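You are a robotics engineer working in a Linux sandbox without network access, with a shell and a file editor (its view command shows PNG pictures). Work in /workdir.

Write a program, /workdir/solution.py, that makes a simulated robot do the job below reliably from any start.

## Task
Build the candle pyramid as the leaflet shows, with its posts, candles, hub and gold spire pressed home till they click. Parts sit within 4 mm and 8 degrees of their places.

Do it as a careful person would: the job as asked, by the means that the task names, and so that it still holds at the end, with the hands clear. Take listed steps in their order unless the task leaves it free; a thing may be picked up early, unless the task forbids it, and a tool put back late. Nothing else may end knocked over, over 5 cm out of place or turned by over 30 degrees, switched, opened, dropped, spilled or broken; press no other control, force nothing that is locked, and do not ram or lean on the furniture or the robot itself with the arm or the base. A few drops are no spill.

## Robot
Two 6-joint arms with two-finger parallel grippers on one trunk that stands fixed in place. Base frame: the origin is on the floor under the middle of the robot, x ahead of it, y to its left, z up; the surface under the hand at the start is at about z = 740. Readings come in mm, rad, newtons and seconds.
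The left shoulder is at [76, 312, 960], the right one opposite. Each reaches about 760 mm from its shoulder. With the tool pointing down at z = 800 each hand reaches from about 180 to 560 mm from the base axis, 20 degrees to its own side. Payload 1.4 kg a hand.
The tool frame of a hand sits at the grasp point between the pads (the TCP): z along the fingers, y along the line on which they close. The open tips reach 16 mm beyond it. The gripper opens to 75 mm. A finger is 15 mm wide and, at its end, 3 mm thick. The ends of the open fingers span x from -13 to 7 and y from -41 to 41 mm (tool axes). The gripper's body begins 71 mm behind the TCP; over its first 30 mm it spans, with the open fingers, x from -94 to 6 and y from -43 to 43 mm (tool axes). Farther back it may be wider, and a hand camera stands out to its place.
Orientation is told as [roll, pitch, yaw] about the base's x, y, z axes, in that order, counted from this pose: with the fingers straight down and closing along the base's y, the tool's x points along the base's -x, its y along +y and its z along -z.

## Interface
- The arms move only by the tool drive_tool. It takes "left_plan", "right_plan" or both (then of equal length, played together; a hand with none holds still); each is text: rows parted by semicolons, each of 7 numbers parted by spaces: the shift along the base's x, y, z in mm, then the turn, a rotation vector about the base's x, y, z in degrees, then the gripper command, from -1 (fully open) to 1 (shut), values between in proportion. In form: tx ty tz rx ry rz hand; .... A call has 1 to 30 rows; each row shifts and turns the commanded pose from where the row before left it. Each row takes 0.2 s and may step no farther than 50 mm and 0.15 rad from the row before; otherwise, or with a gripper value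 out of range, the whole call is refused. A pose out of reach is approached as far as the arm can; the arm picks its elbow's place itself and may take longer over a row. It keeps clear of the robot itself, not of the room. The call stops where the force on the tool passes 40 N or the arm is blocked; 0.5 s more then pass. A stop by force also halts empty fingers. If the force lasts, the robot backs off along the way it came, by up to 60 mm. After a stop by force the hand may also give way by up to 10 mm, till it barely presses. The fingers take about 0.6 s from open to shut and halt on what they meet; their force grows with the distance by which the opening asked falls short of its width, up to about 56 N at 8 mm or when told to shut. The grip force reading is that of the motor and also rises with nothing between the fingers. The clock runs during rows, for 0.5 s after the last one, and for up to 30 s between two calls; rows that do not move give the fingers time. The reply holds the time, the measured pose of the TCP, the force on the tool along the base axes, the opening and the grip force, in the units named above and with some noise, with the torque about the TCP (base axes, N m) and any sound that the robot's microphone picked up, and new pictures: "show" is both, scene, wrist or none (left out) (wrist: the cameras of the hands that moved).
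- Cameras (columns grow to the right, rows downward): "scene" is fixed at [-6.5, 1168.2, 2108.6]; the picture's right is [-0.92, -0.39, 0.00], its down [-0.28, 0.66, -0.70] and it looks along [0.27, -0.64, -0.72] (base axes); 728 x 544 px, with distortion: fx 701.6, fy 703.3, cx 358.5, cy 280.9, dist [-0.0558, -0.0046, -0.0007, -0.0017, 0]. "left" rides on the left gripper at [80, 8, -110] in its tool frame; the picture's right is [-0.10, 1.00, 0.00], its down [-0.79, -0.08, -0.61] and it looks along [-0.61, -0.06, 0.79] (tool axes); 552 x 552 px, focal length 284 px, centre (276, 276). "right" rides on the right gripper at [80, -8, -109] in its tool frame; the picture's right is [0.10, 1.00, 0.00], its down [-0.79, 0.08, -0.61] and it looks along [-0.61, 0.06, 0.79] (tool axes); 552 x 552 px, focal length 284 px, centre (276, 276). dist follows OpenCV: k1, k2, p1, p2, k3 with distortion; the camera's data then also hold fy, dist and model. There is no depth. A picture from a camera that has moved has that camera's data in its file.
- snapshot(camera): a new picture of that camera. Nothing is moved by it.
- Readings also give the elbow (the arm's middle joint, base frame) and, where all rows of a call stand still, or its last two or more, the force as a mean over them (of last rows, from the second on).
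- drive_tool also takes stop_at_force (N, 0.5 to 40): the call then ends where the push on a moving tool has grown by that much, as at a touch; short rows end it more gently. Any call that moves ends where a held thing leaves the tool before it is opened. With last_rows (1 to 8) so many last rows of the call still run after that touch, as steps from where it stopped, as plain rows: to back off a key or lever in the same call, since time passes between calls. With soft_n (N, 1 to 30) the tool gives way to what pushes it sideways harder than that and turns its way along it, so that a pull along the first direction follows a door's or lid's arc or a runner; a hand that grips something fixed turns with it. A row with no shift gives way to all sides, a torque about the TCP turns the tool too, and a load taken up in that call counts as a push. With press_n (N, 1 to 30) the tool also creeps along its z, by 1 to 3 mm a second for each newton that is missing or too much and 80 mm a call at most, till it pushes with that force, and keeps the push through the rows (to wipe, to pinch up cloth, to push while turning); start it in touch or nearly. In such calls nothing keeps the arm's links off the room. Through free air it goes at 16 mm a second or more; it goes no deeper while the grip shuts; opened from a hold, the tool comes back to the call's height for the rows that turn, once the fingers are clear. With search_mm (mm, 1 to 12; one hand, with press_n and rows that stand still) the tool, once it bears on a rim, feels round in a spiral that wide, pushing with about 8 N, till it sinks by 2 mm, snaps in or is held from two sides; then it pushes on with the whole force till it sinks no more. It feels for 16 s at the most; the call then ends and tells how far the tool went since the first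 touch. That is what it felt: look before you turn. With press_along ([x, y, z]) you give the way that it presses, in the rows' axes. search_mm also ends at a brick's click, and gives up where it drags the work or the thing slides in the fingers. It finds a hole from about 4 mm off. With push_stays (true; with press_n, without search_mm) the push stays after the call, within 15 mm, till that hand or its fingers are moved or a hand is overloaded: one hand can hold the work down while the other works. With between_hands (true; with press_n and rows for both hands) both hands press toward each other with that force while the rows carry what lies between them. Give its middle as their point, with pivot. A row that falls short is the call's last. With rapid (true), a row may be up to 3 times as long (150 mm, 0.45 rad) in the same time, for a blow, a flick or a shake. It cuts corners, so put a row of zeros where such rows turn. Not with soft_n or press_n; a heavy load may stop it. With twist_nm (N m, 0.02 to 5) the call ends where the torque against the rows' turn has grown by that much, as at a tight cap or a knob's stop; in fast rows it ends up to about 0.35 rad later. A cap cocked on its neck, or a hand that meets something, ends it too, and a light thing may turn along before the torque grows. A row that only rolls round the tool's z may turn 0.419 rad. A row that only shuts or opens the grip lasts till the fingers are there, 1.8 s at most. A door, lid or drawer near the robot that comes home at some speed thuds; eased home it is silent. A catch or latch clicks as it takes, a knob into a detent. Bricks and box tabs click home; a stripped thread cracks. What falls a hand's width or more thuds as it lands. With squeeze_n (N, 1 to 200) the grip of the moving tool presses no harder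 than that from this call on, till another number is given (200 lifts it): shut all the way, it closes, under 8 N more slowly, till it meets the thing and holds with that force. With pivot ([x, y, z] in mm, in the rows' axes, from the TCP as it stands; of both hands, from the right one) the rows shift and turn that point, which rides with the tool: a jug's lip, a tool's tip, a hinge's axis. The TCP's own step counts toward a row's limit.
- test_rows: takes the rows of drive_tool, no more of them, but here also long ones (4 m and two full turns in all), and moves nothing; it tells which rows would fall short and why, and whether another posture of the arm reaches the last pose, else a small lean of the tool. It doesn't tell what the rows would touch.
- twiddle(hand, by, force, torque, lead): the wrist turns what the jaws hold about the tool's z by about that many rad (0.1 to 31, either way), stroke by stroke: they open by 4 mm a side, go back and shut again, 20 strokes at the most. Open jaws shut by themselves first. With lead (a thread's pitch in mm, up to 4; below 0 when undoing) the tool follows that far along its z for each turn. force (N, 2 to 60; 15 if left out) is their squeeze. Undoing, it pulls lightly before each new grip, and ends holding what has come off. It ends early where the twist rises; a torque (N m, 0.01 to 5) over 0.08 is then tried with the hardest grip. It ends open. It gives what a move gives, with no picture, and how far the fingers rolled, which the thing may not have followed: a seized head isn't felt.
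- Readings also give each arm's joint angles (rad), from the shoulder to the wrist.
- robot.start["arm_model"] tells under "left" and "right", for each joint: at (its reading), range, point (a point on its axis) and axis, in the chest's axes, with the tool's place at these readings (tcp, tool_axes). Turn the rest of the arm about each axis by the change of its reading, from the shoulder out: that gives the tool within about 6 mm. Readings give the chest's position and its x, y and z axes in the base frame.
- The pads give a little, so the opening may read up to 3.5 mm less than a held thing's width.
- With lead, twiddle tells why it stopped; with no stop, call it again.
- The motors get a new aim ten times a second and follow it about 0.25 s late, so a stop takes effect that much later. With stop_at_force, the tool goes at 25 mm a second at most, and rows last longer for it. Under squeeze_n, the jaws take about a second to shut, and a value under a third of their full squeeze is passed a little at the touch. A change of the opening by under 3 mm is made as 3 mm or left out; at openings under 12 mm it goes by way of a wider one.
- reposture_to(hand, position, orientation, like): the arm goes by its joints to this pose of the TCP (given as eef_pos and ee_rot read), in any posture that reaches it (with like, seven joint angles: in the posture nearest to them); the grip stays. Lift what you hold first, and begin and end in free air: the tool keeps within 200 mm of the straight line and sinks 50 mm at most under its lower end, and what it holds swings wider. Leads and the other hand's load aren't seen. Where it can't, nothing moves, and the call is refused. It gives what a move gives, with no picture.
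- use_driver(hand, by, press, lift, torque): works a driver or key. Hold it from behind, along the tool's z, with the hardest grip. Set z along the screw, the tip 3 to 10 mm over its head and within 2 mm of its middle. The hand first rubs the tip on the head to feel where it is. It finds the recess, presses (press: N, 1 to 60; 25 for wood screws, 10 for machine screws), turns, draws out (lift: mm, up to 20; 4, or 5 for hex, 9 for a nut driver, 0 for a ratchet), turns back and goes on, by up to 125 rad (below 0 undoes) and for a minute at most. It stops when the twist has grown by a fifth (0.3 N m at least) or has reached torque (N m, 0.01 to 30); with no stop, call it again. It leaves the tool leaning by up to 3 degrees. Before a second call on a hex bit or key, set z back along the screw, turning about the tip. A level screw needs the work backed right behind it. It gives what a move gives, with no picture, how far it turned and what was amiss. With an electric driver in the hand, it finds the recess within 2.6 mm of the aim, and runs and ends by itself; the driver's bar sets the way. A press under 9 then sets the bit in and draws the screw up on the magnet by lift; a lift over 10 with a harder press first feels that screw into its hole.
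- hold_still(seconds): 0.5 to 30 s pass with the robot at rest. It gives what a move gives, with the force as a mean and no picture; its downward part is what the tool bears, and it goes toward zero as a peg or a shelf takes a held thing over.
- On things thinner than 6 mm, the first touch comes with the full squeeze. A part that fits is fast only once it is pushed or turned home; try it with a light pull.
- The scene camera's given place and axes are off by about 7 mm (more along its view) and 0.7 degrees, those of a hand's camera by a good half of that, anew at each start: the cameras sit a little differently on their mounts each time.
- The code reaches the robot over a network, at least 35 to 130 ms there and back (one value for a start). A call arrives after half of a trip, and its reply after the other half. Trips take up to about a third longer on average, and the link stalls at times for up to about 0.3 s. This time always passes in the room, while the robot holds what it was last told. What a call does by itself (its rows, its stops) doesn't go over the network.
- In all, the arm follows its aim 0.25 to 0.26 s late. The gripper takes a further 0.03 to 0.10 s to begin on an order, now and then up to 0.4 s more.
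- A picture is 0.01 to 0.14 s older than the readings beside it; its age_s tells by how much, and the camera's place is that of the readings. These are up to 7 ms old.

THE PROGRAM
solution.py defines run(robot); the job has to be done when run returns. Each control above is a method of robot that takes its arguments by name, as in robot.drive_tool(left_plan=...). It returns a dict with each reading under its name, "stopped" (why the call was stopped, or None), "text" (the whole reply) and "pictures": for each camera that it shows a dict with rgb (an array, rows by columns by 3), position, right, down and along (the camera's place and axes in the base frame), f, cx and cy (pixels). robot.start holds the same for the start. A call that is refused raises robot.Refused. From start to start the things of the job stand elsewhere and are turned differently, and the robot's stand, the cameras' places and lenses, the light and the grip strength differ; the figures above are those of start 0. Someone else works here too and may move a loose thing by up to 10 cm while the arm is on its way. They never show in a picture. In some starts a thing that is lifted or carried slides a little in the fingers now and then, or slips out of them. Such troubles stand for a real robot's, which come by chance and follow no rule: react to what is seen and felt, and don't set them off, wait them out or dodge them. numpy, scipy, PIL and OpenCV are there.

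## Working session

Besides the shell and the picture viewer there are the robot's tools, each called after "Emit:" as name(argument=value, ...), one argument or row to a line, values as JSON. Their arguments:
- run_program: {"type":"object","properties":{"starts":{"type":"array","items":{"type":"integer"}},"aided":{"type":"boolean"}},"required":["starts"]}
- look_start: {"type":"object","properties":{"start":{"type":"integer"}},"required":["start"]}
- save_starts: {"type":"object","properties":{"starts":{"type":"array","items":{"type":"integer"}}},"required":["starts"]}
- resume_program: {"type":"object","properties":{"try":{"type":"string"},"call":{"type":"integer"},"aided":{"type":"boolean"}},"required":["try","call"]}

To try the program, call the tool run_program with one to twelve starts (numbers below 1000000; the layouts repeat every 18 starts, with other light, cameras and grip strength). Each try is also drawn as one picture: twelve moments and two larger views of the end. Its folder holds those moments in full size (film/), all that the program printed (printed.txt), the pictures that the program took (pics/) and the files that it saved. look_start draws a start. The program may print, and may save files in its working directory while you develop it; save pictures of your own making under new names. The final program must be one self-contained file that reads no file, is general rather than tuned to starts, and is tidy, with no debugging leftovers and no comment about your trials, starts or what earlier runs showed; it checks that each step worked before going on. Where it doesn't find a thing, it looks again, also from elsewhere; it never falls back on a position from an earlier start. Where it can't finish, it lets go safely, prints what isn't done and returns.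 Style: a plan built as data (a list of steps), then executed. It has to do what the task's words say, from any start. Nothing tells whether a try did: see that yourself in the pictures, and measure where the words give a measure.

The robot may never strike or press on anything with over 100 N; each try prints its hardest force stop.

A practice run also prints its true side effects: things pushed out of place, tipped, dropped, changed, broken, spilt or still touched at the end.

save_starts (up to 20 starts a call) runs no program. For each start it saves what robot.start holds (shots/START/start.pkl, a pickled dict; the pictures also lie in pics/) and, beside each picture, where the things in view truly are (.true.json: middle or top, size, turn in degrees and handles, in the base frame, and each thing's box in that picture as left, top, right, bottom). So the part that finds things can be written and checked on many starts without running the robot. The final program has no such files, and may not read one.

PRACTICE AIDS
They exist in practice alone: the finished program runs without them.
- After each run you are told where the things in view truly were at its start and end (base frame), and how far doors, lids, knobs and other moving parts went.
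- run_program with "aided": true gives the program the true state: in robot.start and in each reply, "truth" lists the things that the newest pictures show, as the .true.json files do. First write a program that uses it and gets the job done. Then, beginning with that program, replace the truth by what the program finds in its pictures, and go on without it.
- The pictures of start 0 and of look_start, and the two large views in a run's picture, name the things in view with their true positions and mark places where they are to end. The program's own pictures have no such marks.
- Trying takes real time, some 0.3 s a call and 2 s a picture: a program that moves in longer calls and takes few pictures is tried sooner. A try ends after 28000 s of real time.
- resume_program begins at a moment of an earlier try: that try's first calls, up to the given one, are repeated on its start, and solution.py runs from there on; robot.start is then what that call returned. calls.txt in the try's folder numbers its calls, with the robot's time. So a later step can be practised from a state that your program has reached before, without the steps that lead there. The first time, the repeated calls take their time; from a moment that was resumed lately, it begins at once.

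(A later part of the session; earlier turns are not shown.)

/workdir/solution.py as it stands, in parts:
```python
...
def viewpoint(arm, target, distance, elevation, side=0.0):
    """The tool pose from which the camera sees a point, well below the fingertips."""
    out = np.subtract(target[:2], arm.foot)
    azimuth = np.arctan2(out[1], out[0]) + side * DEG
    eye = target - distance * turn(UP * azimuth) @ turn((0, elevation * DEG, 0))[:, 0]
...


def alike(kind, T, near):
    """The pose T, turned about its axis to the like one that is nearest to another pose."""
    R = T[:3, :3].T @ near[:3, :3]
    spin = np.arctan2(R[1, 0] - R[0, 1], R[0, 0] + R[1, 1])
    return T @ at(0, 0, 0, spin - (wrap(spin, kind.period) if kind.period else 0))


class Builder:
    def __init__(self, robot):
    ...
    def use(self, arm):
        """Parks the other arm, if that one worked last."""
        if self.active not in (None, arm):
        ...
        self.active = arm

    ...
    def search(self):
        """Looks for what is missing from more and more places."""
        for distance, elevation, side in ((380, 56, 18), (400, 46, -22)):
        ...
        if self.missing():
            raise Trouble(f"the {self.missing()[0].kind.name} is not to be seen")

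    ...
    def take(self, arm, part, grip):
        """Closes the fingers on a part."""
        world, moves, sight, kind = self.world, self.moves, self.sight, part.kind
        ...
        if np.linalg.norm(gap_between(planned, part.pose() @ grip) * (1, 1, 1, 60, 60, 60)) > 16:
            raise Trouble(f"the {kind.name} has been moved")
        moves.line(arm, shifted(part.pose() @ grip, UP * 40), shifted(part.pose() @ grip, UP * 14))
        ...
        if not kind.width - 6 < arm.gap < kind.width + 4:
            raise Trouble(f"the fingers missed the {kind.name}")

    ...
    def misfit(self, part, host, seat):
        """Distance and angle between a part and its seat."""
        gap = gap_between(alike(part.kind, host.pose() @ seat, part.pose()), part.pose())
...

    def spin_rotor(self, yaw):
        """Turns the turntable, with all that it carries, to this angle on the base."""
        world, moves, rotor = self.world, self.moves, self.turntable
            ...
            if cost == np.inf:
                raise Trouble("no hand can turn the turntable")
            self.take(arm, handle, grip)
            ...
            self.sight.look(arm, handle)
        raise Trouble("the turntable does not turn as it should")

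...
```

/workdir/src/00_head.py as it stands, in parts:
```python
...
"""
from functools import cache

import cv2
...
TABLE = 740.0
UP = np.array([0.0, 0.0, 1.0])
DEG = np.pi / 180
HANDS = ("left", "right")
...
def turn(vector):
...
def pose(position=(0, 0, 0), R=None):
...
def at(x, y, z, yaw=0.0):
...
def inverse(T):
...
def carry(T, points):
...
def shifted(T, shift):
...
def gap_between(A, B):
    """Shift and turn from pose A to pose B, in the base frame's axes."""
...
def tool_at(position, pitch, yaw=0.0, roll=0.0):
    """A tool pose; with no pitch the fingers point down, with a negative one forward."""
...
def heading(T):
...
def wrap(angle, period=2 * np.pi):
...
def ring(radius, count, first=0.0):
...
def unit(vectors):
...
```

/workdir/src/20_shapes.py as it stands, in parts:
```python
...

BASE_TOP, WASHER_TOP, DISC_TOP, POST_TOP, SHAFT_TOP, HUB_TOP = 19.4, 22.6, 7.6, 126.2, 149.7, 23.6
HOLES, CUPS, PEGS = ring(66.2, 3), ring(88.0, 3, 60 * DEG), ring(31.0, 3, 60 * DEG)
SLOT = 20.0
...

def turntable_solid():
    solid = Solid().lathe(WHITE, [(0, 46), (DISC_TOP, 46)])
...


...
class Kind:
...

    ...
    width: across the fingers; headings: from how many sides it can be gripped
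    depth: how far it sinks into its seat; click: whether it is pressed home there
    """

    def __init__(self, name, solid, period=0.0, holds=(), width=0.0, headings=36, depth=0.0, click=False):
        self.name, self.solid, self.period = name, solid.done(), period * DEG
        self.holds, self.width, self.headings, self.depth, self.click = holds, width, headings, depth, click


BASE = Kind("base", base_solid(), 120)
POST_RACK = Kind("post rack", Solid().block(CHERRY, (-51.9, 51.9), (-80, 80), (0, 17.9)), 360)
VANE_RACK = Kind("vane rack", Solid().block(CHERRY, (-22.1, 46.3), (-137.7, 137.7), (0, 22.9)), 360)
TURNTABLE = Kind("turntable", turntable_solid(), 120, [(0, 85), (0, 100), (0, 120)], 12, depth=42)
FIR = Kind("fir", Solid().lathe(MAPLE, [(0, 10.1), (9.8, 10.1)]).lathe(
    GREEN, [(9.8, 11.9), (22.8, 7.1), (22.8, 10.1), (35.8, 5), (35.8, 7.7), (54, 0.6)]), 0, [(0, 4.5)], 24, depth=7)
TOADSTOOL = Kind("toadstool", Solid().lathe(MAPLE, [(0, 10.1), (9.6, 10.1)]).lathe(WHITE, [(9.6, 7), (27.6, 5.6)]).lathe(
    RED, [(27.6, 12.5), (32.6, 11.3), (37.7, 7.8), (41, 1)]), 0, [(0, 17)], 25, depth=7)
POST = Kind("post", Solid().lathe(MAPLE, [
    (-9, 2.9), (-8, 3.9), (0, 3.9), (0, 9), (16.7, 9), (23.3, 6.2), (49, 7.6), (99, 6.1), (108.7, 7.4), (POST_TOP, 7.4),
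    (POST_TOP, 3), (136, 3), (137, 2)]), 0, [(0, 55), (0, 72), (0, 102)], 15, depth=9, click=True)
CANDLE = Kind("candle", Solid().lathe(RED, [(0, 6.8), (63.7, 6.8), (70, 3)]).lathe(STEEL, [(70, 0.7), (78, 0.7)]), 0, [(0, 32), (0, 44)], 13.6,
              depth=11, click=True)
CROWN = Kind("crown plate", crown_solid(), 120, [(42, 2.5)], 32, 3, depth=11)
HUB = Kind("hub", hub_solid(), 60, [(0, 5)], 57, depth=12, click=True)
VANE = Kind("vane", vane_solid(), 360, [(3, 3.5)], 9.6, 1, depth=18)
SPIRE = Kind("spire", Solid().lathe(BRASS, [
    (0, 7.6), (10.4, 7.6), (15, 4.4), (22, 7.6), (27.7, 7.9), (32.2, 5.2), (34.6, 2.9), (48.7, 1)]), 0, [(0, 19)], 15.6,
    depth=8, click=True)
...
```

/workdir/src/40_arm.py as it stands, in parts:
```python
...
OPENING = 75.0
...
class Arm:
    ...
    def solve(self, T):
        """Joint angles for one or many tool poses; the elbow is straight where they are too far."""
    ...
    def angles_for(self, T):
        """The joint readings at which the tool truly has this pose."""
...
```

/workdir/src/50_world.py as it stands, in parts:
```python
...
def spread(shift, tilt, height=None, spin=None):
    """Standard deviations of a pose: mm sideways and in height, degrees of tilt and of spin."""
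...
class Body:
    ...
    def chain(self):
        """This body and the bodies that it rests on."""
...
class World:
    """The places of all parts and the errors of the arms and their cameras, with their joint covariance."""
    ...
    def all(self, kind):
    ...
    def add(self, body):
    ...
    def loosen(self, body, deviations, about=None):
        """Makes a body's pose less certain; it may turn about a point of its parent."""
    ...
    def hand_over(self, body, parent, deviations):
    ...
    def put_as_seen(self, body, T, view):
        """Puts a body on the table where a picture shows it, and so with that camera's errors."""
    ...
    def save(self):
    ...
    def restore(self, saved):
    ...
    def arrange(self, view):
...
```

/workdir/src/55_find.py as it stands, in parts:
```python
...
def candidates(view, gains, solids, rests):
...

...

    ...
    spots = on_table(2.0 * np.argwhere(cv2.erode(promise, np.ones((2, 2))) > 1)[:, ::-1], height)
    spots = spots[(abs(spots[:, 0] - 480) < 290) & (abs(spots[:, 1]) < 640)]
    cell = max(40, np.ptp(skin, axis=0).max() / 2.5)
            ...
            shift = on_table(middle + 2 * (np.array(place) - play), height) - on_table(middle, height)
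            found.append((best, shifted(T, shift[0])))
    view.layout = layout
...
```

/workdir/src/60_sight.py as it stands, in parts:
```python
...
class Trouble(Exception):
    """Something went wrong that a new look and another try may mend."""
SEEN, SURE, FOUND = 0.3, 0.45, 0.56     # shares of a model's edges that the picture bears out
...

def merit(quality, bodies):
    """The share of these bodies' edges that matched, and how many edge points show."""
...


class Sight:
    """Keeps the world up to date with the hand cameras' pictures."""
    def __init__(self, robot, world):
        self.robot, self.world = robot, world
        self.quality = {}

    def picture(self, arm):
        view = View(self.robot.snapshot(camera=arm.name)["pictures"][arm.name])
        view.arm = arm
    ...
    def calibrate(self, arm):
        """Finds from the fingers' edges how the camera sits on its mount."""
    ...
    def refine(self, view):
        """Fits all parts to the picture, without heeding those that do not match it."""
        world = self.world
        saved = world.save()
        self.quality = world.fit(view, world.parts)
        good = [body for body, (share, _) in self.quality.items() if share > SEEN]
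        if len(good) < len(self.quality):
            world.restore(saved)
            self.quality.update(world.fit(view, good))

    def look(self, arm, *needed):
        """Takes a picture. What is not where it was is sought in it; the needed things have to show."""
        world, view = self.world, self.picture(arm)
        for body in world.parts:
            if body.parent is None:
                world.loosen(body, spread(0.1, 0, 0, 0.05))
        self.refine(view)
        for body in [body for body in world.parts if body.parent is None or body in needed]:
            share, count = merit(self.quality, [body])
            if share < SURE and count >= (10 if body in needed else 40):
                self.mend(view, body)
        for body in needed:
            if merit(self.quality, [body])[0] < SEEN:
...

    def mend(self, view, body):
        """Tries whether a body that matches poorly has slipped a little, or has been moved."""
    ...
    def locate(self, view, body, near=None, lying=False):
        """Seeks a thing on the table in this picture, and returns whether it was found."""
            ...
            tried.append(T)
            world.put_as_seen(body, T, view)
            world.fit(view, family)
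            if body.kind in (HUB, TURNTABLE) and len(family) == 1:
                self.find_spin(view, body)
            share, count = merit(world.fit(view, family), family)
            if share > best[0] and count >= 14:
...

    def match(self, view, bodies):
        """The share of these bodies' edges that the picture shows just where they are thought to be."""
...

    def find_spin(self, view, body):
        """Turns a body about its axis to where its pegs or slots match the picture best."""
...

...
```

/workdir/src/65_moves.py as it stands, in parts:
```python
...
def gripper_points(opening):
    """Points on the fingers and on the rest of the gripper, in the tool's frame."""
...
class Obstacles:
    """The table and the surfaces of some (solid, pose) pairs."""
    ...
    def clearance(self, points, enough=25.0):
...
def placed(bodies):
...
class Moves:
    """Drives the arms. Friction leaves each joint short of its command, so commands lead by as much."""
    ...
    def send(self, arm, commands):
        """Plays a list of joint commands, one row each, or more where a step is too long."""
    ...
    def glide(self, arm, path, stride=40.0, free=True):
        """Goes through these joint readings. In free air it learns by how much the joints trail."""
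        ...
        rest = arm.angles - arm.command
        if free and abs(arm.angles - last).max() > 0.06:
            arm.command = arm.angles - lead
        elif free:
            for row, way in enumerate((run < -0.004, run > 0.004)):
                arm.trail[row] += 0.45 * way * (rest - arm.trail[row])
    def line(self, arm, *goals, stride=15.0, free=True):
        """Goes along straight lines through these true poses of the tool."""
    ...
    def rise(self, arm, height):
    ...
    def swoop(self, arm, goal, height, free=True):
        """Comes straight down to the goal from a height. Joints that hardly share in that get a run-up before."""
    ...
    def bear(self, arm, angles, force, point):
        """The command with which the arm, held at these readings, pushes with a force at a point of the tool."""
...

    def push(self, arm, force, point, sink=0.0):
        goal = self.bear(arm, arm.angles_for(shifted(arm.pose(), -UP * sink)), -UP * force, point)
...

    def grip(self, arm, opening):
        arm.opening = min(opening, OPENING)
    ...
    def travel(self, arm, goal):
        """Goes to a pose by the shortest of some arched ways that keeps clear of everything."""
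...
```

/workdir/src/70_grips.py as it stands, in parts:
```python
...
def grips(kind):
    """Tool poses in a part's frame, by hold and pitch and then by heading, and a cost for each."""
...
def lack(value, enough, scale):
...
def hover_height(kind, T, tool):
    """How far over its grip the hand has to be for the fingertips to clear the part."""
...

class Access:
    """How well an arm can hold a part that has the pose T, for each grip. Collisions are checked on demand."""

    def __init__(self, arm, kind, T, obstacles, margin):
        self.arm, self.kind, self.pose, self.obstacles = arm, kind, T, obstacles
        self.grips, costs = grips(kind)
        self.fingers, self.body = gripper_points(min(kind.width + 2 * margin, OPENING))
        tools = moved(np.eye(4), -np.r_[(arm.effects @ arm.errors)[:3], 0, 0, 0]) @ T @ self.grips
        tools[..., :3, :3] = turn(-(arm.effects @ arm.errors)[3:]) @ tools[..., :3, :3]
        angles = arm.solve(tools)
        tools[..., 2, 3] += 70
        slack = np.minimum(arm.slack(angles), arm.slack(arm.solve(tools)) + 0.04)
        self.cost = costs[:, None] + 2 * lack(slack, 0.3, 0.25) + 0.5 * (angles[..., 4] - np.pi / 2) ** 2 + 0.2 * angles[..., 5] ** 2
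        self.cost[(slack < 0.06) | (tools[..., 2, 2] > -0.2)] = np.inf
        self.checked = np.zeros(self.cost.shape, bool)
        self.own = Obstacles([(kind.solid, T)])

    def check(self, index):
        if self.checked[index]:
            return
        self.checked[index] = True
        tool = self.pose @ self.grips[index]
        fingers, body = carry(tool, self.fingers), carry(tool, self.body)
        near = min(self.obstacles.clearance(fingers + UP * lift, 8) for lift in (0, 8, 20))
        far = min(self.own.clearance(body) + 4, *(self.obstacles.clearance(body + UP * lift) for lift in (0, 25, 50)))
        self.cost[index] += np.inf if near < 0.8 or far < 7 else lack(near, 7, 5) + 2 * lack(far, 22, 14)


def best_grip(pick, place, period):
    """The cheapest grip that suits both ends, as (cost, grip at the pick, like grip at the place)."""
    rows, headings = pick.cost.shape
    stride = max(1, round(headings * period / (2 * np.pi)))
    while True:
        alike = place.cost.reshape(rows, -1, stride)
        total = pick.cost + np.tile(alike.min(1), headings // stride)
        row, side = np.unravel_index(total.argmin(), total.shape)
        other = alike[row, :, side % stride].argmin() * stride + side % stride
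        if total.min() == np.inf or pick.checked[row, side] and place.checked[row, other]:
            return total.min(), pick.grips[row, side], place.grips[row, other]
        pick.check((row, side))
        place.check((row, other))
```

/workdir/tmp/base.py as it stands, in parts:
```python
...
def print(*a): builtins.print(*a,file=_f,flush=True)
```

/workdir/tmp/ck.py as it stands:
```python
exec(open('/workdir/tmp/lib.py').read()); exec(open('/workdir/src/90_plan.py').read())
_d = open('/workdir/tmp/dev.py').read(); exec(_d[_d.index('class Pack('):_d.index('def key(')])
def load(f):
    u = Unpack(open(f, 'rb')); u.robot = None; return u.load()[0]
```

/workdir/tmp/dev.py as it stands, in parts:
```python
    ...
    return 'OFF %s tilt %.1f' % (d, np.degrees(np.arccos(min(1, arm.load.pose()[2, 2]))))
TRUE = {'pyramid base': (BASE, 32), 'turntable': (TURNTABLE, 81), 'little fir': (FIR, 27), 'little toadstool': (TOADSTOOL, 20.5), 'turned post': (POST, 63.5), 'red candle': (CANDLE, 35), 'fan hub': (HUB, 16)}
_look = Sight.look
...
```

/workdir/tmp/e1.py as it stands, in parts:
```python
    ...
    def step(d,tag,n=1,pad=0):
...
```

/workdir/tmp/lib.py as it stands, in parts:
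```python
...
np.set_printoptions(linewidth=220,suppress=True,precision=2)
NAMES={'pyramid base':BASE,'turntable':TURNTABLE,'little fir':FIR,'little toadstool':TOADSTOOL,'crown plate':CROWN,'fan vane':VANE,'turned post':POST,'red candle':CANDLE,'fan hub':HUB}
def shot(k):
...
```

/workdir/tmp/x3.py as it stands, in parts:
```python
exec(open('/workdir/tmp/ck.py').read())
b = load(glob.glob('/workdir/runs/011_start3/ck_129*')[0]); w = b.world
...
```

```bash
cd /workdir && python - <<'E'
p='/workdir/src/20_shapes.py'; s=open(p).read()
s=s.replace('''    depth: how far it sinks into its seat; click: whether it is pressed home there
''','''    rims: at which heights over its seat it may catch on its way down; click: whether it is pressed home
''')
s=s.replace("depth=0.0, click=False):","rims=(0.0,), click=False):")
s=s.replace("self.holds, self.width, self.headings, self.depth, self.click = holds, width, headings, depth, click",
 "self.holds, self.width, self.headings, self.rims, self.click = holds, width, headings, rims, click\n        self.foot = UP * self.solid.skin[:, 2].min()")
import re
s=s.replace("depth=42","rims=[42]").replace("depth=7","rims=[7]").replace("depth=9","rims=[9]").replace("depth=11, click","rims=[11], click")
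s=s.replace("3, depth=11","3, rims=[27, 11]").replace("depth=12","rims=[12]").replace("depth=18","rims=[18]").replace("depth=8","rims=[8]")
s=s.replace("= 19.4, 22.6, 7.6,","= 19.6, 22.8, 7.6,")
open(p,'w').write(s)

p='/workdir/src/55_find.py'; s=open(p).read()
s=s.replace("found.append((best, shifted(T, shift[0])))","found.append((best, shifted(T, shift[0] * (1, 1, 0))))")
s=s.replace("(abs(spots[:, 1]) < 640)]","(abs(spots[:, 1]) < 620) & (np.linalg.norm(spots - eye, axis=1) < 3 * (eye[2] - TABLE))]")
open(p,'w').write(s)

p='/workdir/src/70_grips.py'; s=open(p).read()
a=s.index('class Access:'); b=s.index('def best_grip')
s=s[:a]+'''class Access:
    """The cost for an arm of each grip on a part that has the pose T. Collisions are checked on demand."""

    def __init__(self, arm, kind, T, obstacles, margin, choices=None):
        self.pose, self.obstacles, self.own = T, obstacles, Obstacles([(kind.solid, T)])
        self.grips, costs = choices or grips(kind)
        self.fingers, self.body = gripper_points(min(kind.width + 2 * margin, OPENING))
        error = arm.effects @ arm.errors
        tools = pose(-error[:3]) @ T @ self.grips
        tools[..., :3, :3] = turn(-error[3:]) @ tools[..., :3, :3]
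        angles, over = arm.solve(tools), arm.solve(pose(UP * 70) @ tools)
        slack = np.minimum(arm.slack(angles), arm.slack(over) + 0.04)
        self.cost = costs[:, None] + 2 * lack(slack, 0.3, 0.25) + 0.6 * (angles[..., 4] - np.pi / 2) ** 2 + 0.2 * angles[..., 5] ** 2
        self.cost[(slack < 0.06) | (tools[..., 2, 2] > -0.2)] = np.inf
        self.checked = np.zeros(self.cost.shape, bool)

    def check(self, index):
        if self.checked[index]:
            return
        self.checked[index] = True
        tool = self.pose @ self.grips[index]
        fingers, body = carry(tool, self.fingers), carry(tool, self.body)
        near = self.obstacles.clearance(np.vstack([fingers + UP * lift for lift in (0, 8, 20)]), 8)
        far = near > 0.8 and min(self.own.clearance(body) + 4, *(self.obstacles.clearance(body + UP * lift) for lift in (0, 25, 50)))
        self.cost[index] += np.inf if far < 7 else lack(near, 7, 5) + 2 * lack(far, 22, 14)

    def best(self):
        while True:
            index = np.unravel_index(self.cost.argmin(), self.cost.shape)
            if self.checked[index] or self.cost[index] == np.inf:
                return self.cost[index], self.grips[index]
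            self.check(index)


def best_grip(pick, place, period):
    """The cost of the cheapest grip that suits both ends, and that grip."""
    rows, headings = pick.cost.shape
    stride = max(1, round(headings * period / (2 * np.pi)))
    while True:
        alike = place.cost.reshape(rows, -1, stride)
        total = pick.cost + np.tile(alike.min(1), headings // stride)
        row, side = np.unravel_index(total.argmin(), total.shape)
        other = alike[row, :, side % stride].argmin() * stride + side % stride
        if total.min() == np.inf or pick.checked[row, side] and place.checked[row, other]:
            return total.min(), pick.grips[row, side]
        place.check((row, other))
        if place.cost[row, other] < np.inf:
            pick.check((row, side))
'''
open(p,'w').write(s)

p='/workdir/src/65_moves.py'; s=open(p).read()
s=s.replace('''        if free and abs(arm.angles - last).max() > 0.06:
            arm.command = arm.angles - lead
        elif free:
''','''        if free and abs(arm.angles - last).max() > 0.08:
            arm.command = arm.angles - lead
            raise Trouble(f"the {arm.name} arm did not get there")
        if free:
''')
a=s.index('    def push('); b=s.index('    def grip(')
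s=s[:a]+'''    def ramp(self, arm, *commands):
        """Goes through these commands in small steps, and rests at the last."""
        rows = [arm.command]
        for command in commands:
            rows += list(np.linspace(rows[-1], command, int(abs(command - rows[-1]).max() / 0.025) + 2)[1:])
        self.send(arm, rows[1:] + rows[-1:])

    def push(self, arm, force, point):
        """Presses straight down where the tool is. Something has to bear it."""
        self.ramp(arm, self.bear(arm, arm.angles, -UP * force, point))

    def relax(self, arm):
        self.push(arm, 0.0, np.zeros(3))

    def coax(self, arm, point, depth):
        """Leans straight down, which slides a part down a chamfer, and then aims that much deeper."""
        lean, drop = (arm.angles_for(shifted(arm.pose(), -UP * way)) for way in (1, depth))
        lean = self.bear(arm, lean, -UP * 3.0, point)
        self.ramp(arm, lean, lean, self.bear(arm, drop, -UP * 0.4, point))

'''+s[b:]
open(p,'w').write(s)

p='/workdir/src/60_sight.py'; s=open(p).read()
s=s.replace('''        self.quality = {}

    def picture''','''        self.quality = {}
        self.spun = None

    def picture''')
s=s.replace('''        self.refine(view)
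        for body in [body for body in world.parts if body.parent is None or body in needed]:
            share, count = merit(self.quality, [body])
            if share < SURE and count >= (10 if body in needed else 40):
                self.mend(view, body)
''','''        saved = world.save()
        self.refine(view)
        if self.spun and abs(spin := self.best_spin(view, self.spun, 45 * DEG)) > 3 * DEG:
            local = self.spun.local @ at(0, 0, 0, spin)
            world.restore(saved)
            self.spun.local = local
            self.refine(view)
        self.spun = None
        for body in [body for body in world.parts if body.parent is None or body in needed]:
            share, count = merit(self.quality, [body])
            if share < SURE and count >= (10 if body in needed else 40):
                self.mend(view, body)
''')
s=s.replace('''                self.find_spin(view, body)
''','''                body.local = body.local @ at(0, 0, 0, self.best_spin(view, body, body.kind.period / 2))
                world.loosen(body, spread(0, 0, 0, 3))
''')
s=s.replace('''            world.put_as_seen(body, T, view)
''','''            world.put_as_seen(body, alike(body.kind, T, old), view)
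''')
a=s.index('    def find_spin(')
s=s[:a]+'''    def best_spin(self, view, body, limit):
        """The turn of a body about its axis with which its pegs, slots and load match the picture best."""
        local, family = body.local, self.world.family(body)
        spins, matches = np.arange(-limit, limit + 0.01, 5 * DEG), []
        for spin in spins:
            body.local = local @ at(0, 0, 0, spin)
            matches.append(self.match(view, family) - 0.01 * abs(spin))
        body.local = local
        self.world.arrange(view)
        return spins[np.argmax(matches)]
'''
s=s.replace('''def merit(quality''','''def alike(kind, T, near):
    """The pose T, turned about its axis to the like one that is nearest to another pose."""
    R = T[:3, :3].T @ near[:3, :3]
    spin = np.arctan2(R[1, 0] - R[0, 1], R[0, 0] + R[1, 1])
    return T @ at(0, 0, 0, spin - (wrap(spin, kind.period) if kind.period else 0))


def merit(quality''')
open(p,'w').write(s)
E
cat > src/75_seat.py <<'E'


# ---------------------------------------------------------------- setting a held part in its seat

SPOTS = np.mgrid[-6:6.1:0.3, -5.1:5.2:0.3].reshape(2, -1).T     # outward from the arm's foot, and sideways
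PRESS = (7, 12, 16, 20, 25, 30)                                 # newtons


def caught(starts):
    """For each place of touching down, the chance of dropping into a seat that lies at each spot.

    An arm that is held up on its way down slides outward, so a touch sweeps a short line.
    """
    way = SPOTS - np.reshape(starts, (-1, 1, 2))
    return 0.8 * np.exp(-((way[..., 0] - 1.2) / 1.9) ** 4 - (way[..., 1] / 0.9) ** 2)


class Seating:
    """The held part, and the seat on the host that it is to go into."""

    def __init__(self, builder, arm, host, seat):
        self.moves, self.builder, self.arm, self.part, self.host, self.seat = builder.moves, builder, arm, arm.load, host, seat
        self.outward = turn(UP * arm.solve(self.goal(0))[0] * arm.signs[0])[:2, :2]

    def goal(self, height, aside=(0, 0)):
        """The tool's pose that holds the part over its seat."""
        return shifted(self.host.pose() @ self.seat, np.r_[self.outward @ aside, height]) @ inverse(self.part.local)

    def offset(self):
        """Where the part's foot is from its seat: outward, sideways and up."""
        way = carry(self.part.pose(), self.part.kind.foot) - carry(self.host.pose() @ self.seat, self.part.kind.foot)
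        return np.r_[way[:2] @ self.outward, way[2]]

    def look(self):
        self.builder.look_at_load(self.arm, self.host)

    def run(self):
        kind, planned = self.part.kind, self.goal(0)
        self.moves.travel(self.arm, self.goal(kind.rims[0] + 24))
        self.look()
        if np.linalg.norm(gap_between(planned, self.goal(0))[:2]) > 25:
            raise Trouble(f"the {self.host.kind.name} has been moved")
        for rim, floor, stroke in zip(kind.rims, (*kind.rims[1:], -3), (11, 6)):
            self.enter(rim, stroke)
            self.lower(floor + 1.5)
        self.bottom_out()

    def enter(self, rim, stroke):
        """Touches down where the seat is likeliest, given the pictures and the misses, till the part is past the rim."""
        sight = unit(self.arm.camera.pose()[:2, 2]) @ self.outward
        belief = (1 + ((SPOTS @ sight / 1.1) ** 2 + (SPOTS @ (-sight[1], sight[0]) / 0.6) ** 2) / 4) ** -3
        for _ in range(14):
            chances = caught(SPOTS) @ belief
            for patience in (0.7, 0.55, 0.3, 0):
                self.moves.swoop(self.arm, self.goal(rim + 1.8, SPOTS[chances.argmax()]), stroke)
                self.look()
                sweep = caught(self.offset()[:2])[0]
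                if sweep @ belief > patience * chances.max():
                    break
            self.lower(rim - 5.5)
            if self.offset()[2] > rim - 3.5:
                self.moves.coax(self.arm, self.foot(), 5)
            self.builder.shake(self.host)
            if self.offset()[2] < rim - 3:
                return
            belief *= 1 - sweep
        raise Trouble(f"the {self.part.kind.name} does not go into its seat")

    def foot(self):
        return carry(self.part.local, self.part.kind.foot)

    def lower(self, height):
        way = self.offset()[2] - height
        if way > 0:
            self.moves.line(self.arm, shifted(self.arm.pose(), -UP * way), stride=2 + way / 12, free=False)

    def bottom_out(self):
        """Works the part down to the bottom, and presses it home."""
        kind = self.part.kind
        self.moves.clicked = False
        for _ in range(5):
            if self.offset()[2] > 1.5:
                self.moves.coax(self.arm, self.foot(), min(self.offset()[2] + 3, 9))
        for force in PRESS if kind.click else (3,):
            if self.offset()[2] > 4 + force / 3 or np.linalg.norm(self.offset()[:2]) > 7 + force / 2:
                break
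            self.moves.push(self.arm, force, self.foot())
            if self.moves.clicked or not kind.click:
                return
        raise Trouble(f"the {kind.name} does not go home")
E
cat > src/80_build.py <<'E'


# ---------------------------------------------------------------- building

PICK_MARGIN, PLACE_MARGIN = 7.0, 3.0        # of each open finger from the part
AWKWARD = 9.0                               # the cost of a move from which on another way is sought

# Views of the table: the point looked at, the distance, the elevation and the turn from the arm's own direction.
SURVEY = [((470, -330), 400, 50, 0), ((500, -120), 430, 44, -12), ((460, -30), 370, 58, 14),
          ((470, 330), 400, 50, 0), ((350, 210), 330, 66, 8), ((500, 120), 430, 44, 12), ((460, 30), 370, 58, -14)]
SEARCH = [((x, side * y), 340, elevation, side * aside) for elevation, aside in ((62, 15), (50, -22))
          for x in (350, 470, 590) for y in (60, 240, 430) for side in (1, -1)]


def viewpoint(arm, target, distance, elevation, side=0.0):
    """The tool pose from which the camera sees a point, well below the fingertips."""
    out = np.subtract(target[:2], arm.foot)
    azimuth = np.arctan2(out[1], out[0]) + side * DEG
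    eye = target - distance * turn(UP * azimuth) @ turn((0, elevation * DEG, 0))[:, 0]
    return tool_at(eye, (elevation - 72) * DEG, azimuth) @ pose(-arm.camera.local[:3, 3])


def cheapest(plans):
    return min(plans, key=lambda plan: plan[0])


class Builder:
    def __init__(self, robot):
        self.world = World(robot.start)
        self.sight, self.moves = Sight(robot, self.world), Moves(robot, self.world)
        self.arms = list(self.world.arms.values())
        self.base, self.rotor = self.world.all(BASE)[0], self.world.all(TURNTABLE)[0]
        self.active = None

    # ------------------------------------------------------------ finding

    def home(self, arm):
        return tool_at((285, np.sign(arm.foot[1]) * 330, 1000), -15 * DEG)

    def use(self, arm):
        """Parks the other arm, if that one worked last."""
        if self.active not in (None, arm):
            self.moves.travel(self.active, self.home(self.active))
        self.active = arm

    def missing(self):
        return [body for body in self.world.kit if body.parent is None and not body.found]

    def look_over(self, target, distance, elevation, side):
        """Looks at a point of the table with the nearer hand, and seeks there what is missing."""
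        arm = self.world.arms[HANDS[target[1] < 0]]
        self.use(arm)
        self.moves.travel(arm, viewpoint(arm, np.r_[target, TABLE], distance, elevation, side))
        view = self.sight.look(arm)
        if [body for body in self.missing() if self.sight.locate(view, body)]:
            self.sight.refine(view)

    def survey(self, step):
        """Learns how the cameras sit, and looks over the table with both hands."""
        if self.active is None:
            for arm in self.arms:
                self.sight.calibrate(arm)
                self.moves.glide(arm, [arm.angles_for(self.home(arm))])
        for view in SURVEY:
            self.look_over(*view)
        self.search((400, 0))

    def search(self, around):
        """Looks for what is missing from more and more places."""
        for view in sorted(SEARCH, key=lambda view: np.linalg.norm(np.subtract(view[0], around)) - 6 * view[2]):
            if not self.missing():
                return
            with suppress(Trouble):
                self.look_over(*view)
        if self.missing():
            raise Trouble(f"the {self.missing()[0].kind.name} is not to be seen")

    # ------------------------------------------------------------ choosing

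    def obstacles(self, part):
        return Obstacles(placed(body for body in self.world.parts if body is not part))

    def carry_plan(self, part, start, goal):
        """The cheapest (cost, arm, grip) that takes a part from one pose to another."""
        obstacles, kind, plans = self.obstacles(part), part.kind, []
        for arm in self.arms:
            pick, place = Access(arm, kind, start, obstacles, PICK_MARGIN - 2), Access(arm, kind, goal, obstacles, PLACE_MARGIN)
            cost, grip = best_grip(pick, place, kind.period)
            plans.append((cost, arm, grip))
        return cheapest(plans)

    def place_plan(self, arm, goal):
        """The cost of holding the part, as it lies in the fingers, at the goal, and its best turn there."""
        part, kind = arm.load, arm.load.kind
        spins = np.arange(0, 2 * np.pi - 0.01, kind.period or 5 * DEG)
        choices = np.array([[at(0, 0, 0, spin) @ inverse(part.local) for spin in spins]]), np.zeros(1)
        cost, grip = Access(arm, kind, goal, self.obstacles(part), PLACE_MARGIN, choices).best()
        return cost, grip @ part.local

    def step_plan(self, parts, host, seat):
        """The cheapest (cost, arm, grip, part) that fills a seat."""
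        return cheapest((*self.carry_plan(part, part.pose(), host.pose() @ seat), part) for part in parts)

    def best_rotor_turn(self, parts, host, seat):
        """The turn of the rotor after which a seat on it is easiest to fill: in line with the arm and the axis."""
        local, best = self.rotor.local, (np.inf, 0.0)
        turns = sorted(np.arange(-180, 180, 15) * DEG, key=abs)
        for angle in turns:
            effort = (angle != 0) * 0.5 + abs(angle) / 3
            if effort + 0.3 > best[0]:
                break
            self.rotor.local = at(0, 0, 0, angle) @ local
            cost, arm, _, _ = self.step_plan(parts, host, seat)
            axis = self.rotor.pose()[:2, 3]
            in_line = unit(axis - arm.foot) @ unit((host.pose() @ seat)[:2, 3] - axis)
            best = min(best, (cost + effort + 2 * (1 - in_line ** 2), angle))
        self.rotor.local = local
        return best[1]

    def stops(self, part):
        """Poses on free spots of the table in which the part can be left for a moment."""
        obstacles = self.obstacles(part)
        reach = np.linalg.norm(part.kind.solid.skin[:, :2], axis=1).max()
        spots = [(x, y, TABLE) for x in range(280, 600, 30) for y in range(-270, 300, 30)]
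        room = [obstacles.tree.query(np.add(spot, UP * 10))[0] - reach for spot in spots]
        costs = [np.hypot(x - 330, y / 2) / 100 + lack(free, 70, 20) for (x, y, _), free in zip(spots, room)]
        return [at(*spots[index], heading(part.pose())) for index in np.argsort(costs)[:30:3] if room[index] > 25]

    # ------------------------------------------------------------ handling

    def shake(self, host):
        """After a touch, the base may have slid a little and the rotor may have turned."""
        self.world.loosen(self.base, spread(0.4, 0, 0, 0.25))
        if self.rotor in host.chain():
            self.world.loosen(self.rotor, spread(0.15, 0.25, 0, 3))
            self.sight.spun = self.rotor

    def take(self, arm, part, grip):
        """Closes the fingers on a part."""
        moves, sight, kind = self.moves, self.sight, part.kind
        self.use(arm)
        arm.opening = min(kind.width + 2 * PICK_MARGIN, OPENING)
        planned = part.pose() @ grip
        moves.travel(arm, shifted(planned, UP * hover_height(kind, part.pose(), planned)))
        sight.look(arm, part)
        if np.linalg.norm(gap_between(planned, part.pose() @ grip) * (1, 1, 1, 60, 60, 60)) > 16:
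            raise Trouble(f"the {kind.name} has been moved")
        moves.line(arm, shifted(part.pose() @ grip, UP * 40), shifted(part.pose() @ grip, UP * 14))
        sight.look(arm, part)
        moves.line(arm, part.pose() @ grip)
        for _ in range(3):
            if np.linalg.norm(gap_between(part.pose() @ grip, arm.pose())[:3]) > 2:
                moves.swoop(arm, part.pose() @ grip, 10)
        moves.grip(arm, 0.0)
        if not kind.width - 6 < arm.gap < kind.width + 4:
            raise Trouble(f"the fingers missed the {kind.name}")

    def pick(self, arm, part, grip):
        self.take(arm, part, grip)
        self.world.hand_over(part, arm, np.array([0.4, 1.0, 0.4, 0.015, 0.015, 0.015]))
        arm.load, part.seat = part, None
        self.moves.rise(arm, part.kind.rims[0] + 22)
        self.look_at_load(arm)

    def look_at_load(self, arm, *needed):
        if arm.gap < arm.load.kind.width - 6:
            raise Trouble(f"the {arm.load.kind.name} has slipped out")
        self.world.loosen(arm.load, spread(0.15, 0.4))
        self.sight.look(arm, arm.load, *needed)

    def release(self, arm, part):
        """Opens the fingers a little and draws the hand up, clear of the part."""
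        self.moves.grip(arm, arm.gap + 2 * PLACE_MARGIN + 1.5)
        self.moves.rise(arm, hover_height(part.kind, part.pose(), arm.pose()))

    def let_go(self, arm, parent):
        """The held part stays where it is, on this parent."""
        part = arm.load
        self.moves.relax(arm)
        self.world.hand_over(part, parent, spread(0.8, 1.0))
        arm.load = None
        self.release(arm, part)
        self.sight.look(arm, part)

    def set_down(self, arm, T):
        """Sets the held part on the table."""
        part = arm.load
        T = T @ self.place_plan(arm, T)[1]
        self.moves.travel(arm, shifted(T, UP * 24) @ inverse(part.local))
        self.look_at_load(arm)
        self.moves.swoop(arm, shifted(T, UP * 2) @ inverse(part.local), 10)
        self.moves.line(arm, shifted(arm.pose(), UP * (T[2, 3] - part.pose()[2, 3] - 2)), stride=2, free=False)
        self.let_go(arm, None)

    def relay(self, parts, goal):
        """Takes one of the parts to a place on the table from which a hand can bring it to the goal."""
        plans = [(np.inf,)]
        for part in parts:
            for stop in self.stops(part):
                onward = self.carry_plan(part, stop, goal)[0]
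                if onward < min(plans)[0] if len(plans) == 1 else onward < cheapest(plans)[0]:
                    cost, arm, grip = self.carry_plan(part, part.pose(), stop)
                    plans.append((cost + onward, arm, grip, part, stop))
        if cheapest(plans)[0] < np.inf:
            _, arm, grip, part, stop = cheapest(plans)
            self.pick(arm, part, grip)
            self.set_down(arm, stop)

    def misfit(self, part, host, seat):
        """Distance and angle between a part and its seat."""
        gap = gap_between(alike(part.kind, host.pose() @ seat, part.pose()), part.pose())
        return np.linalg.norm(gap[:3]), np.linalg.norm(gap[3:])

    def turn_rotor(self, yaw):
        """Turns the turntable, with all that it carries, to this angle on the base."""
        world, moves, rotor = self.world, self.moves, self.rotor
        for _ in range(8):
            wanted = wrap(yaw - heading(rotor.local))
            if abs(wanted) < 3.5 * DEG:
                return
            handles = next(filter(None, ([body for kind in kinds for body in world.all(kind) if body.seat]
                                         for kinds in ((VANE, SPIRE), (HUB,), (TURNTABLE,)))))
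            strokes = int(abs(wanted) / (95 * DEG)) + 1
            plans = (self.stroke_plan(handles, wanted / count) for count in (strokes, strokes + 1, 2 * strokes + 2))
            cost, arm, grip, handle, angle = next((plan for plan in plans if plan[0] < AWKWARD), (np.inf,) * 5)
            if cost == np.inf:
                raise Trouble("no hand can turn the turntable")
            self.take(arm, handle, grip)
            axis, tool = pose(rotor.pose()[:3, 3]), arm.pose()
            steps = np.linspace(0, angle, int(abs(angle) / (6 * DEG)) + 2)[1:]
            moves.line(arm, *(axis @ at(0, 0, 0, a) @ inverse(axis) @ tool for a in steps), free=False)
            rotor.local = rotor.local @ at(0, 0, 0, gap_between(tool, arm.pose())[5])
            self.shake(rotor)
            moves.relax(arm)
            self.release(arm, handle)
            self.sight.look(arm, handle)
        raise Trouble("the turntable does not turn as it should")

    def stroke_plan(self, handles, angle):
        """The cheapest (cost, arm, grip, handle, angle) that turns the rotor by this angle."""
        local, plans = self.rotor.local, []
        for arm in self.arms:
            for handle in handles:
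                ends = []
                for self.rotor.local in (local @ at(0, 0, 0, angle), local):
                    ends.append(Access(arm, handle.kind, handle.pose(), self.obstacles(handle), PLACE_MARGIN + 1))
                cost, grip = best_grip(ends[1], ends[0], 2 * np.pi)
                plans.append((cost + 1.5 * (arm is not self.active), arm, grip, handle, angle))
        return cheapest(plans)

    # ------------------------------------------------------------ the steps

    def fit(self, step):
        """Fetches a part and sets it in its seat."""
        world = self.world
        host, parts = world.all(step.host)[0], [body for body in world.all(step.kind) if not body.seat]
        if not self.active.load:
            if self.rotor in host.chain() and step.seat[:2, 3].any():
                self.turn_rotor(heading(self.rotor.local) + self.best_rotor_turn(parts, host, step.seat))
            if self.step_plan(parts, host, step.seat)[0] > AWKWARD:
                self.relay(parts, host.pose() @ step.seat)
            cost, arm, grip, part = self.step_plan(parts, host, step.seat)
            if cost == np.inf:
                raise Trouble(f"no hand can bring the {step.kind.name} to its seat")
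            self.pick(arm, part, grip)
        arm, part = self.active, self.active.load
        cost, spin = self.place_plan(arm, host.pose() @ step.seat)
        if cost == np.inf:
            raise Trouble(f"the {step.kind.name} lies badly in the fingers")
        Seating(self, arm, host, step.seat @ spin).run()
        self.let_go(arm, host)
        distance, angle = self.misfit(part, host, step.seat)
        if not step.kind.click and (distance > 3 or angle > 7 * DEG):
            raise Trouble(f"the {step.kind.name} does not sit")
        part.seat = step
        world.put(part, host, alike(step.kind, host.pose() @ step.seat, part.pose()), spread(0.4, 0.7, 0.4, 3))

    def align(self, step):
        self.turn_rotor(heading(step.seat))

    def finish(self, step):
        self.moves.travel(self.active, self.home(self.active))

    def recover(self):
        """Gets the hand clear, and finds what has been lost."""
        arm = self.active
        self.moves.relax(arm)
        if arm.load and arm.gap < arm.load.kind.width - 6:
            lost, arm.load = arm.load, None
            self.world.put(lost, None, lost.pose(), np.zeros(6))
            lost.found = False
        if not arm.load:
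            self.moves.grip(arm, max(arm.gap + 8, 30))
        self.moves.rise(arm, 40)
        if arm.load:
            self.look_at_load(arm)
        else:
            self.look_over(tuple(arm.pose()[:2, 3].tolist()), 330, 58, 0)
            self.search(arm.pose()[:2, 3])
E
cat > src/90_plan.py <<'E'


# ---------------------------------------------------------------- the plan

class Step:
    """An action of the builder. To fit is to set a part of some kind in a seat on its host."""

    def __init__(self, action, kind=None, host=None, place=(0, 0), height=0.0, yaw=0.0):
        self.action, self.kind, self.host, self.seat = action, kind, host, at(*place, height, yaw * DEG)

    def __str__(self):
        return f"{self.action} the {self.kind.name}" if self.kind else self.action


AXIS = (0, 0)
PLAN = [
    Step("survey"),
    Step("fit", TURNTABLE, BASE, AXIS, WASHER_TOP, -40),
    Step("fit", TOADSTOOL, TURNTABLE, PEGS[1], DISC_TOP),
    *(Step("fit", FIR, TURNTABLE, PEGS[k], DISC_TOP) for k in (0, 2)),
    *(Step("fit", POST, BASE, HOLES[k], BASE_TOP) for k in (2, 0, 1)),
    *(Step("fit", CANDLE, BASE, CUPS[k], 21.6) for k in (2, 0, 1)),
    Step("fit", CROWN, BASE, AXIS, BASE_TOP + POST_TOP),
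    Step("fit", HUB, TURNTABLE, AXIS, SHAFT_TOP, 30),
    *(Step("fit", VANE, HUB, ring(SLOT, 1, k * 60 * DEG)[0], HUB_TOP, k * 60) for k in range(6)),
    Step("fit", SPIRE, HUB, AXIS, HUB_TOP),
    Step("align", TURNTABLE, yaw=0),
    Step("finish"),
]
E
python - <<'E'
p='/workdir/src/00_head.py'; s=open(p).read()
s=s.replace("from functools import cache\n","from contextlib import suppress\nfrom functools import cache\n")
open(p,'w').write(s)
p='/workdir/src/80_build.py'; s=open(p).read()
s=s.replace("if onward < min(plans)[0] if len(plans) == 1 else onward < cheapest(plans)[0]:","if onward < cheapest(plans)[0]:")
open(p,'w').write(s)
E
cat > tmp/dry.py <<'E'
# kinematic dry run of the planning on the true layouts
exec(open('/workdir/tmp/ck.py').read())
class R: pass
for k in map(int, sys.argv[1:]):
    r = R(); r.start = st = shot(k); b = Builder(r); w = b.world; t0 = time.time()
    tr = lambda n: [t for t in json.load(open(f'/workdir/shots/{k}/pics/000_scene.true.json'))['things'] if t['name'] == n]
    def put(kind, x, y, yaw=0, i=0): w.put(w.all(kind)[i], None, at(x, y, TABLE, yaw * DEG), np.zeros(6))
    t = tr('pyramid base')[0]; put(BASE, *t['centre'][:2], t['yaw'] + 90)
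    t = tr('turntable')[0]; put(TURNTABLE, *t['centre'][:2], t['yaw'] + 90)
    for i, t in enumerate(tr('little fir')): put(FIR, *t['centre'][:2], 0, i)
    put(TOADSTOOL, *tr('little toadstool')[0]['centre'][:2])
    t = tr('crown plate')[0]; put(CROWN, *t['centre'][:2], t['yaw'] + 90)
    c = np.mean([t['centre'] for t in tr('turned post') + tr('red candle')], 0); put(POST_RACK, *c[:2], tr('turned post')[0]['yaw'] + 90)
    c = np.mean([t['centre'] for t in tr('fan vane')], 0); y = tr('fan vane')[0]['yaw']; put(VANE_RACK, *(c[:2] - 36 * np.array([np.cos(y * DEG), np.sin(y * DEG)])), y)
    put(HUB, 540, -450); put(SPIRE, 620, -420)
    b.active = b.arms[0]; out = []
    for s in PLAN[1:-2]:
        host, parts = w.all(s.host)[0], [p for p in w.all(s.kind) if not p.seat and p.chain()[-1].found]; txt = s.kind.name[:4]
        if not parts: continue
        if b.rotor in host.chain() and s.seat[:2, 3].any():
            a = b.best_rotor_turn(parts, host, s.seat)
            if a:
                handles = next(filter(None, ([q for kind in kinds for q in w.all(kind) if q.seat] for kinds in ((VANE, SPIRE), (HUB,), (TURNTABLE,)))))
                p = b.stroke_plan(handles, a / (int(abs(a) / 95 / DEG) + 1)); txt += ' (%d:%.1f%s)' % (round(a / DEG), p[0], p[1].name[0]); b.active = p[1]
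            b.rotor.local = b.rotor.local @ at(0, 0, 0, a)
        cost, arm, grip, part = b.step_plan(parts, host, s.seat)
        if cost > AWKWARD:
            got = []
            b.pick = lambda arm, part, grip: got.append(part); b.set_down = lambda arm, T: (w.put(got[0], None, T, np.zeros(6)), got.append(T))
            b.relay(parts, host.pose() @ s.seat); txt += ' RELAY(%.0f)%s' % (cost, got[1][:2, 3].astype(int) if got else None)
            cost, arm, grip, part = b.step_plan(parts, host, s.seat)
        out.append(txt + ' %.1f%s' % (cost, arm.name[0])); b.active = arm
        w.put(part, host, host.pose() @ s.seat, np.zeros(6)); part.seat = s
    print(k, '%ds' % (time.time() - t0), ' | '.join(out), flush=True)
E
(python tmp/dry.py 0 1 2 3 4 > tmp/d1.txt 2>&1 & python tmp/dry.py 5 6 7 8 9 > tmp/d2.txt 2>&1; wait); cat tmp/d1.txt tmp/d2.txt
```

```text
0 66s turn 0.2l | toad 0.3l | fir (105:0.3l) 1.1l | fir (120:0.4l) 1.3l | post 0.3l | post 0.6l | post 0.1l | cand RELAY(inf)[ 280 -150] 0.2r | cand 0.0l | cand 0.0l | crow 2.6r | hub 0.4r | vane (165:0.5r) 0.7r | vane (-45:1.4r) 1.2r | vane (-60:2.6r) 1.2r | vane (-60:2.6r) 1.2r | vane (-60:2.6r) 1.3r | vane (-60:2.6r) 1.5r | spir 0.4r
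1 56s turn 0.2l | toad 0.3l | fir (105:0.5l) 1.1l | fir (120:0.6l) 1.1l | post 0.3l | post 1.0l | post 0.1l | cand RELAY(inf)[ 310 -120] 0.2r | cand 0.1l | cand 0.0l | crow 1.0r | hub 0.5r | vane (165:0.5r) 0.7r | vane (-45:1.6r) 1.2r | vane (-60:3.1r) 1.2r | vane (-60:3.1r) 1.2r | vane (-60:3.4r) 1.3r | vane (-60:3.4r) 1.4r | spir 0.4r
2 37s turn 0.4l | toad 0.5l | fir (105:0.6l) 1.1l | fir (120:0.8l) 1.1l | post 0.4l | post 0.8l | post 0.4l | cand RELAY(inf)[310 -60] 0.3r | cand 0.0l | cand 0.1l | crow 4.4r | hub 0.6r | vane (165:0.7r) 0.8r | vane (-60:2.2r) 1.5r | vane (-60:4.0r) 1.5r | vane (-60:4.0r) 1.5r | vane (-60:6.6l) 1.6r | vane (-60:7.0r) 1.7r | spir 0.5r
3 57s turn 0.2l | toad 0.3l | fir (120:0.4l) 1.3l | fir (-165:0.5l) 1.1r | post 0.3l | post 0.8l | post 0.1l | cand 2.9l | cand 0.1l | cand 0.0l | crow 1.9r | hub 0.6r | vane (90:0.8r) 0.9r | vane (-60:2.3r) 1.4r | vane (-60:4.0r) 1.4r | vane (-60:4.0r) 1.4r | vane (-60:5.5l) 1.5r | vane (-60:6.6l) 1.7r | spir 0.5r
4 51s turn 0.3l | toad 0.3l | fir (120:0.6l) 1.1l | fir (120:0.6l) 1.1l | post 0.2l | post 1.4l | post 0.1l | cand RELAY(inf)[310 -30] 0.1r | cand 0.1l | cand 0.0l | crow RELAY(inf)[280 150] 2.0r | hub 0.5r | vane (150:0.6r) 0.8r | vane (-45:2.3r) 1.7r | vane (-60:3.9r) 1.7r | vane (-60:3.9r) 1.9r | vane (-60:6.0l) 1.9r | vane (-60:7.4r) 1.9r | spir 0.5r
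5 43s turn 0.4l | toad 0.3l | fir (135:0.5l) 1.1l | fir (120:0.4l) 1.1l | post 0.2l | post 1.6l | post 0.1l | cand 3.0l | cand 0.2l | cand 0.0l | crow 1.4r | hub 0.3r | vane (165:0.6r) 0.9r | vane (-60:1.9r) 1.5r | vane (-60:3.7r) 2.0r | vane (-60:3.7r) 2.1r | vane (-60:3.9r) 2.5r | vane (-60:3.9r) 2.6r | spir 0.4r
6 52s turn 0.2l | toad 0.3l | fir (120:0.6l) 1.1l | fir (120:0.6l) 1.1l | post 0.2l | post 1.2l | post 0.1l | cand RELAY(inf)[280  30] 0.1r | cand 0.1l | cand 0.0l | crow 2.1r | hub 0.4r | vane (165:0.6r) 0.7r | vane (-60:2.2r) 1.2r | vane (-60:4.0r) 1.2r | vane (-60:4.0r) 1.2r | vane (-60:4.5r) 1.3r | vane (-60:4.5r) 1.4r | spir 0.4r
7 56s turn 0.2l | toad 0.5l | fir (105:0.3l) 1.1l | fir (120:0.4l) 1.2l | post 0.3l | post 0.7l | post 0.1l | cand RELAY(inf)[340  90] 0.2r | cand 0.0l | cand 0.0l | crow 3.8r | hub 0.5r | vane (165:0.7r) 0.8r | vane (-60:2.6r) 1.3r | vane (-60:4.2r) 1.3r | vane (-60:4.2r) 1.3r | vane (-60:5.7l) 1.3r | vane (-60:7.5r) 1.5r | spir 0.4r
8 52s turn 0.3l | toad 0.3l | fir (105:0.9l) 1.1l | fir (120:1.0l) 1.1l | post 0.6l | post 0.8l | post 0.1l | cand RELAY(inf)[310 -30] 0.3r | cand 0.0l | cand 0.0l | crow 2.0r | hub 0.5r | vane (150:0.4r) 0.6r | vane (-45:1.5r) 1.2r | vane (-60:2.7r) 1.2r | vane (-60:2.7r) 1.3r | vane (-60:2.7r) 1.3r | vane (-60:2.7r) 1.5r | spir 0.4r
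9 52s turn 0.7l | toad 0.3l | fir (120:0.4l) 1.1l | fir (120:0.4l) 1.3l | post 0.2l | post 0.9l | post 0.2l | cand RELAY(inf)[310 -90] 0.1r | cand 0.1l | cand 0.0l | crow 1.2r | hub 0.4r | vane (165:0.7r) 1.0r | vane (-60:2.2r) 1.5r | vane (-60:4.0r) 1.6r | vane (-60:4.0r) 1.6r | vane (-60:4.8r) 1.7r | vane (-60:4.8r) 2.0r | spir 0.5r
```

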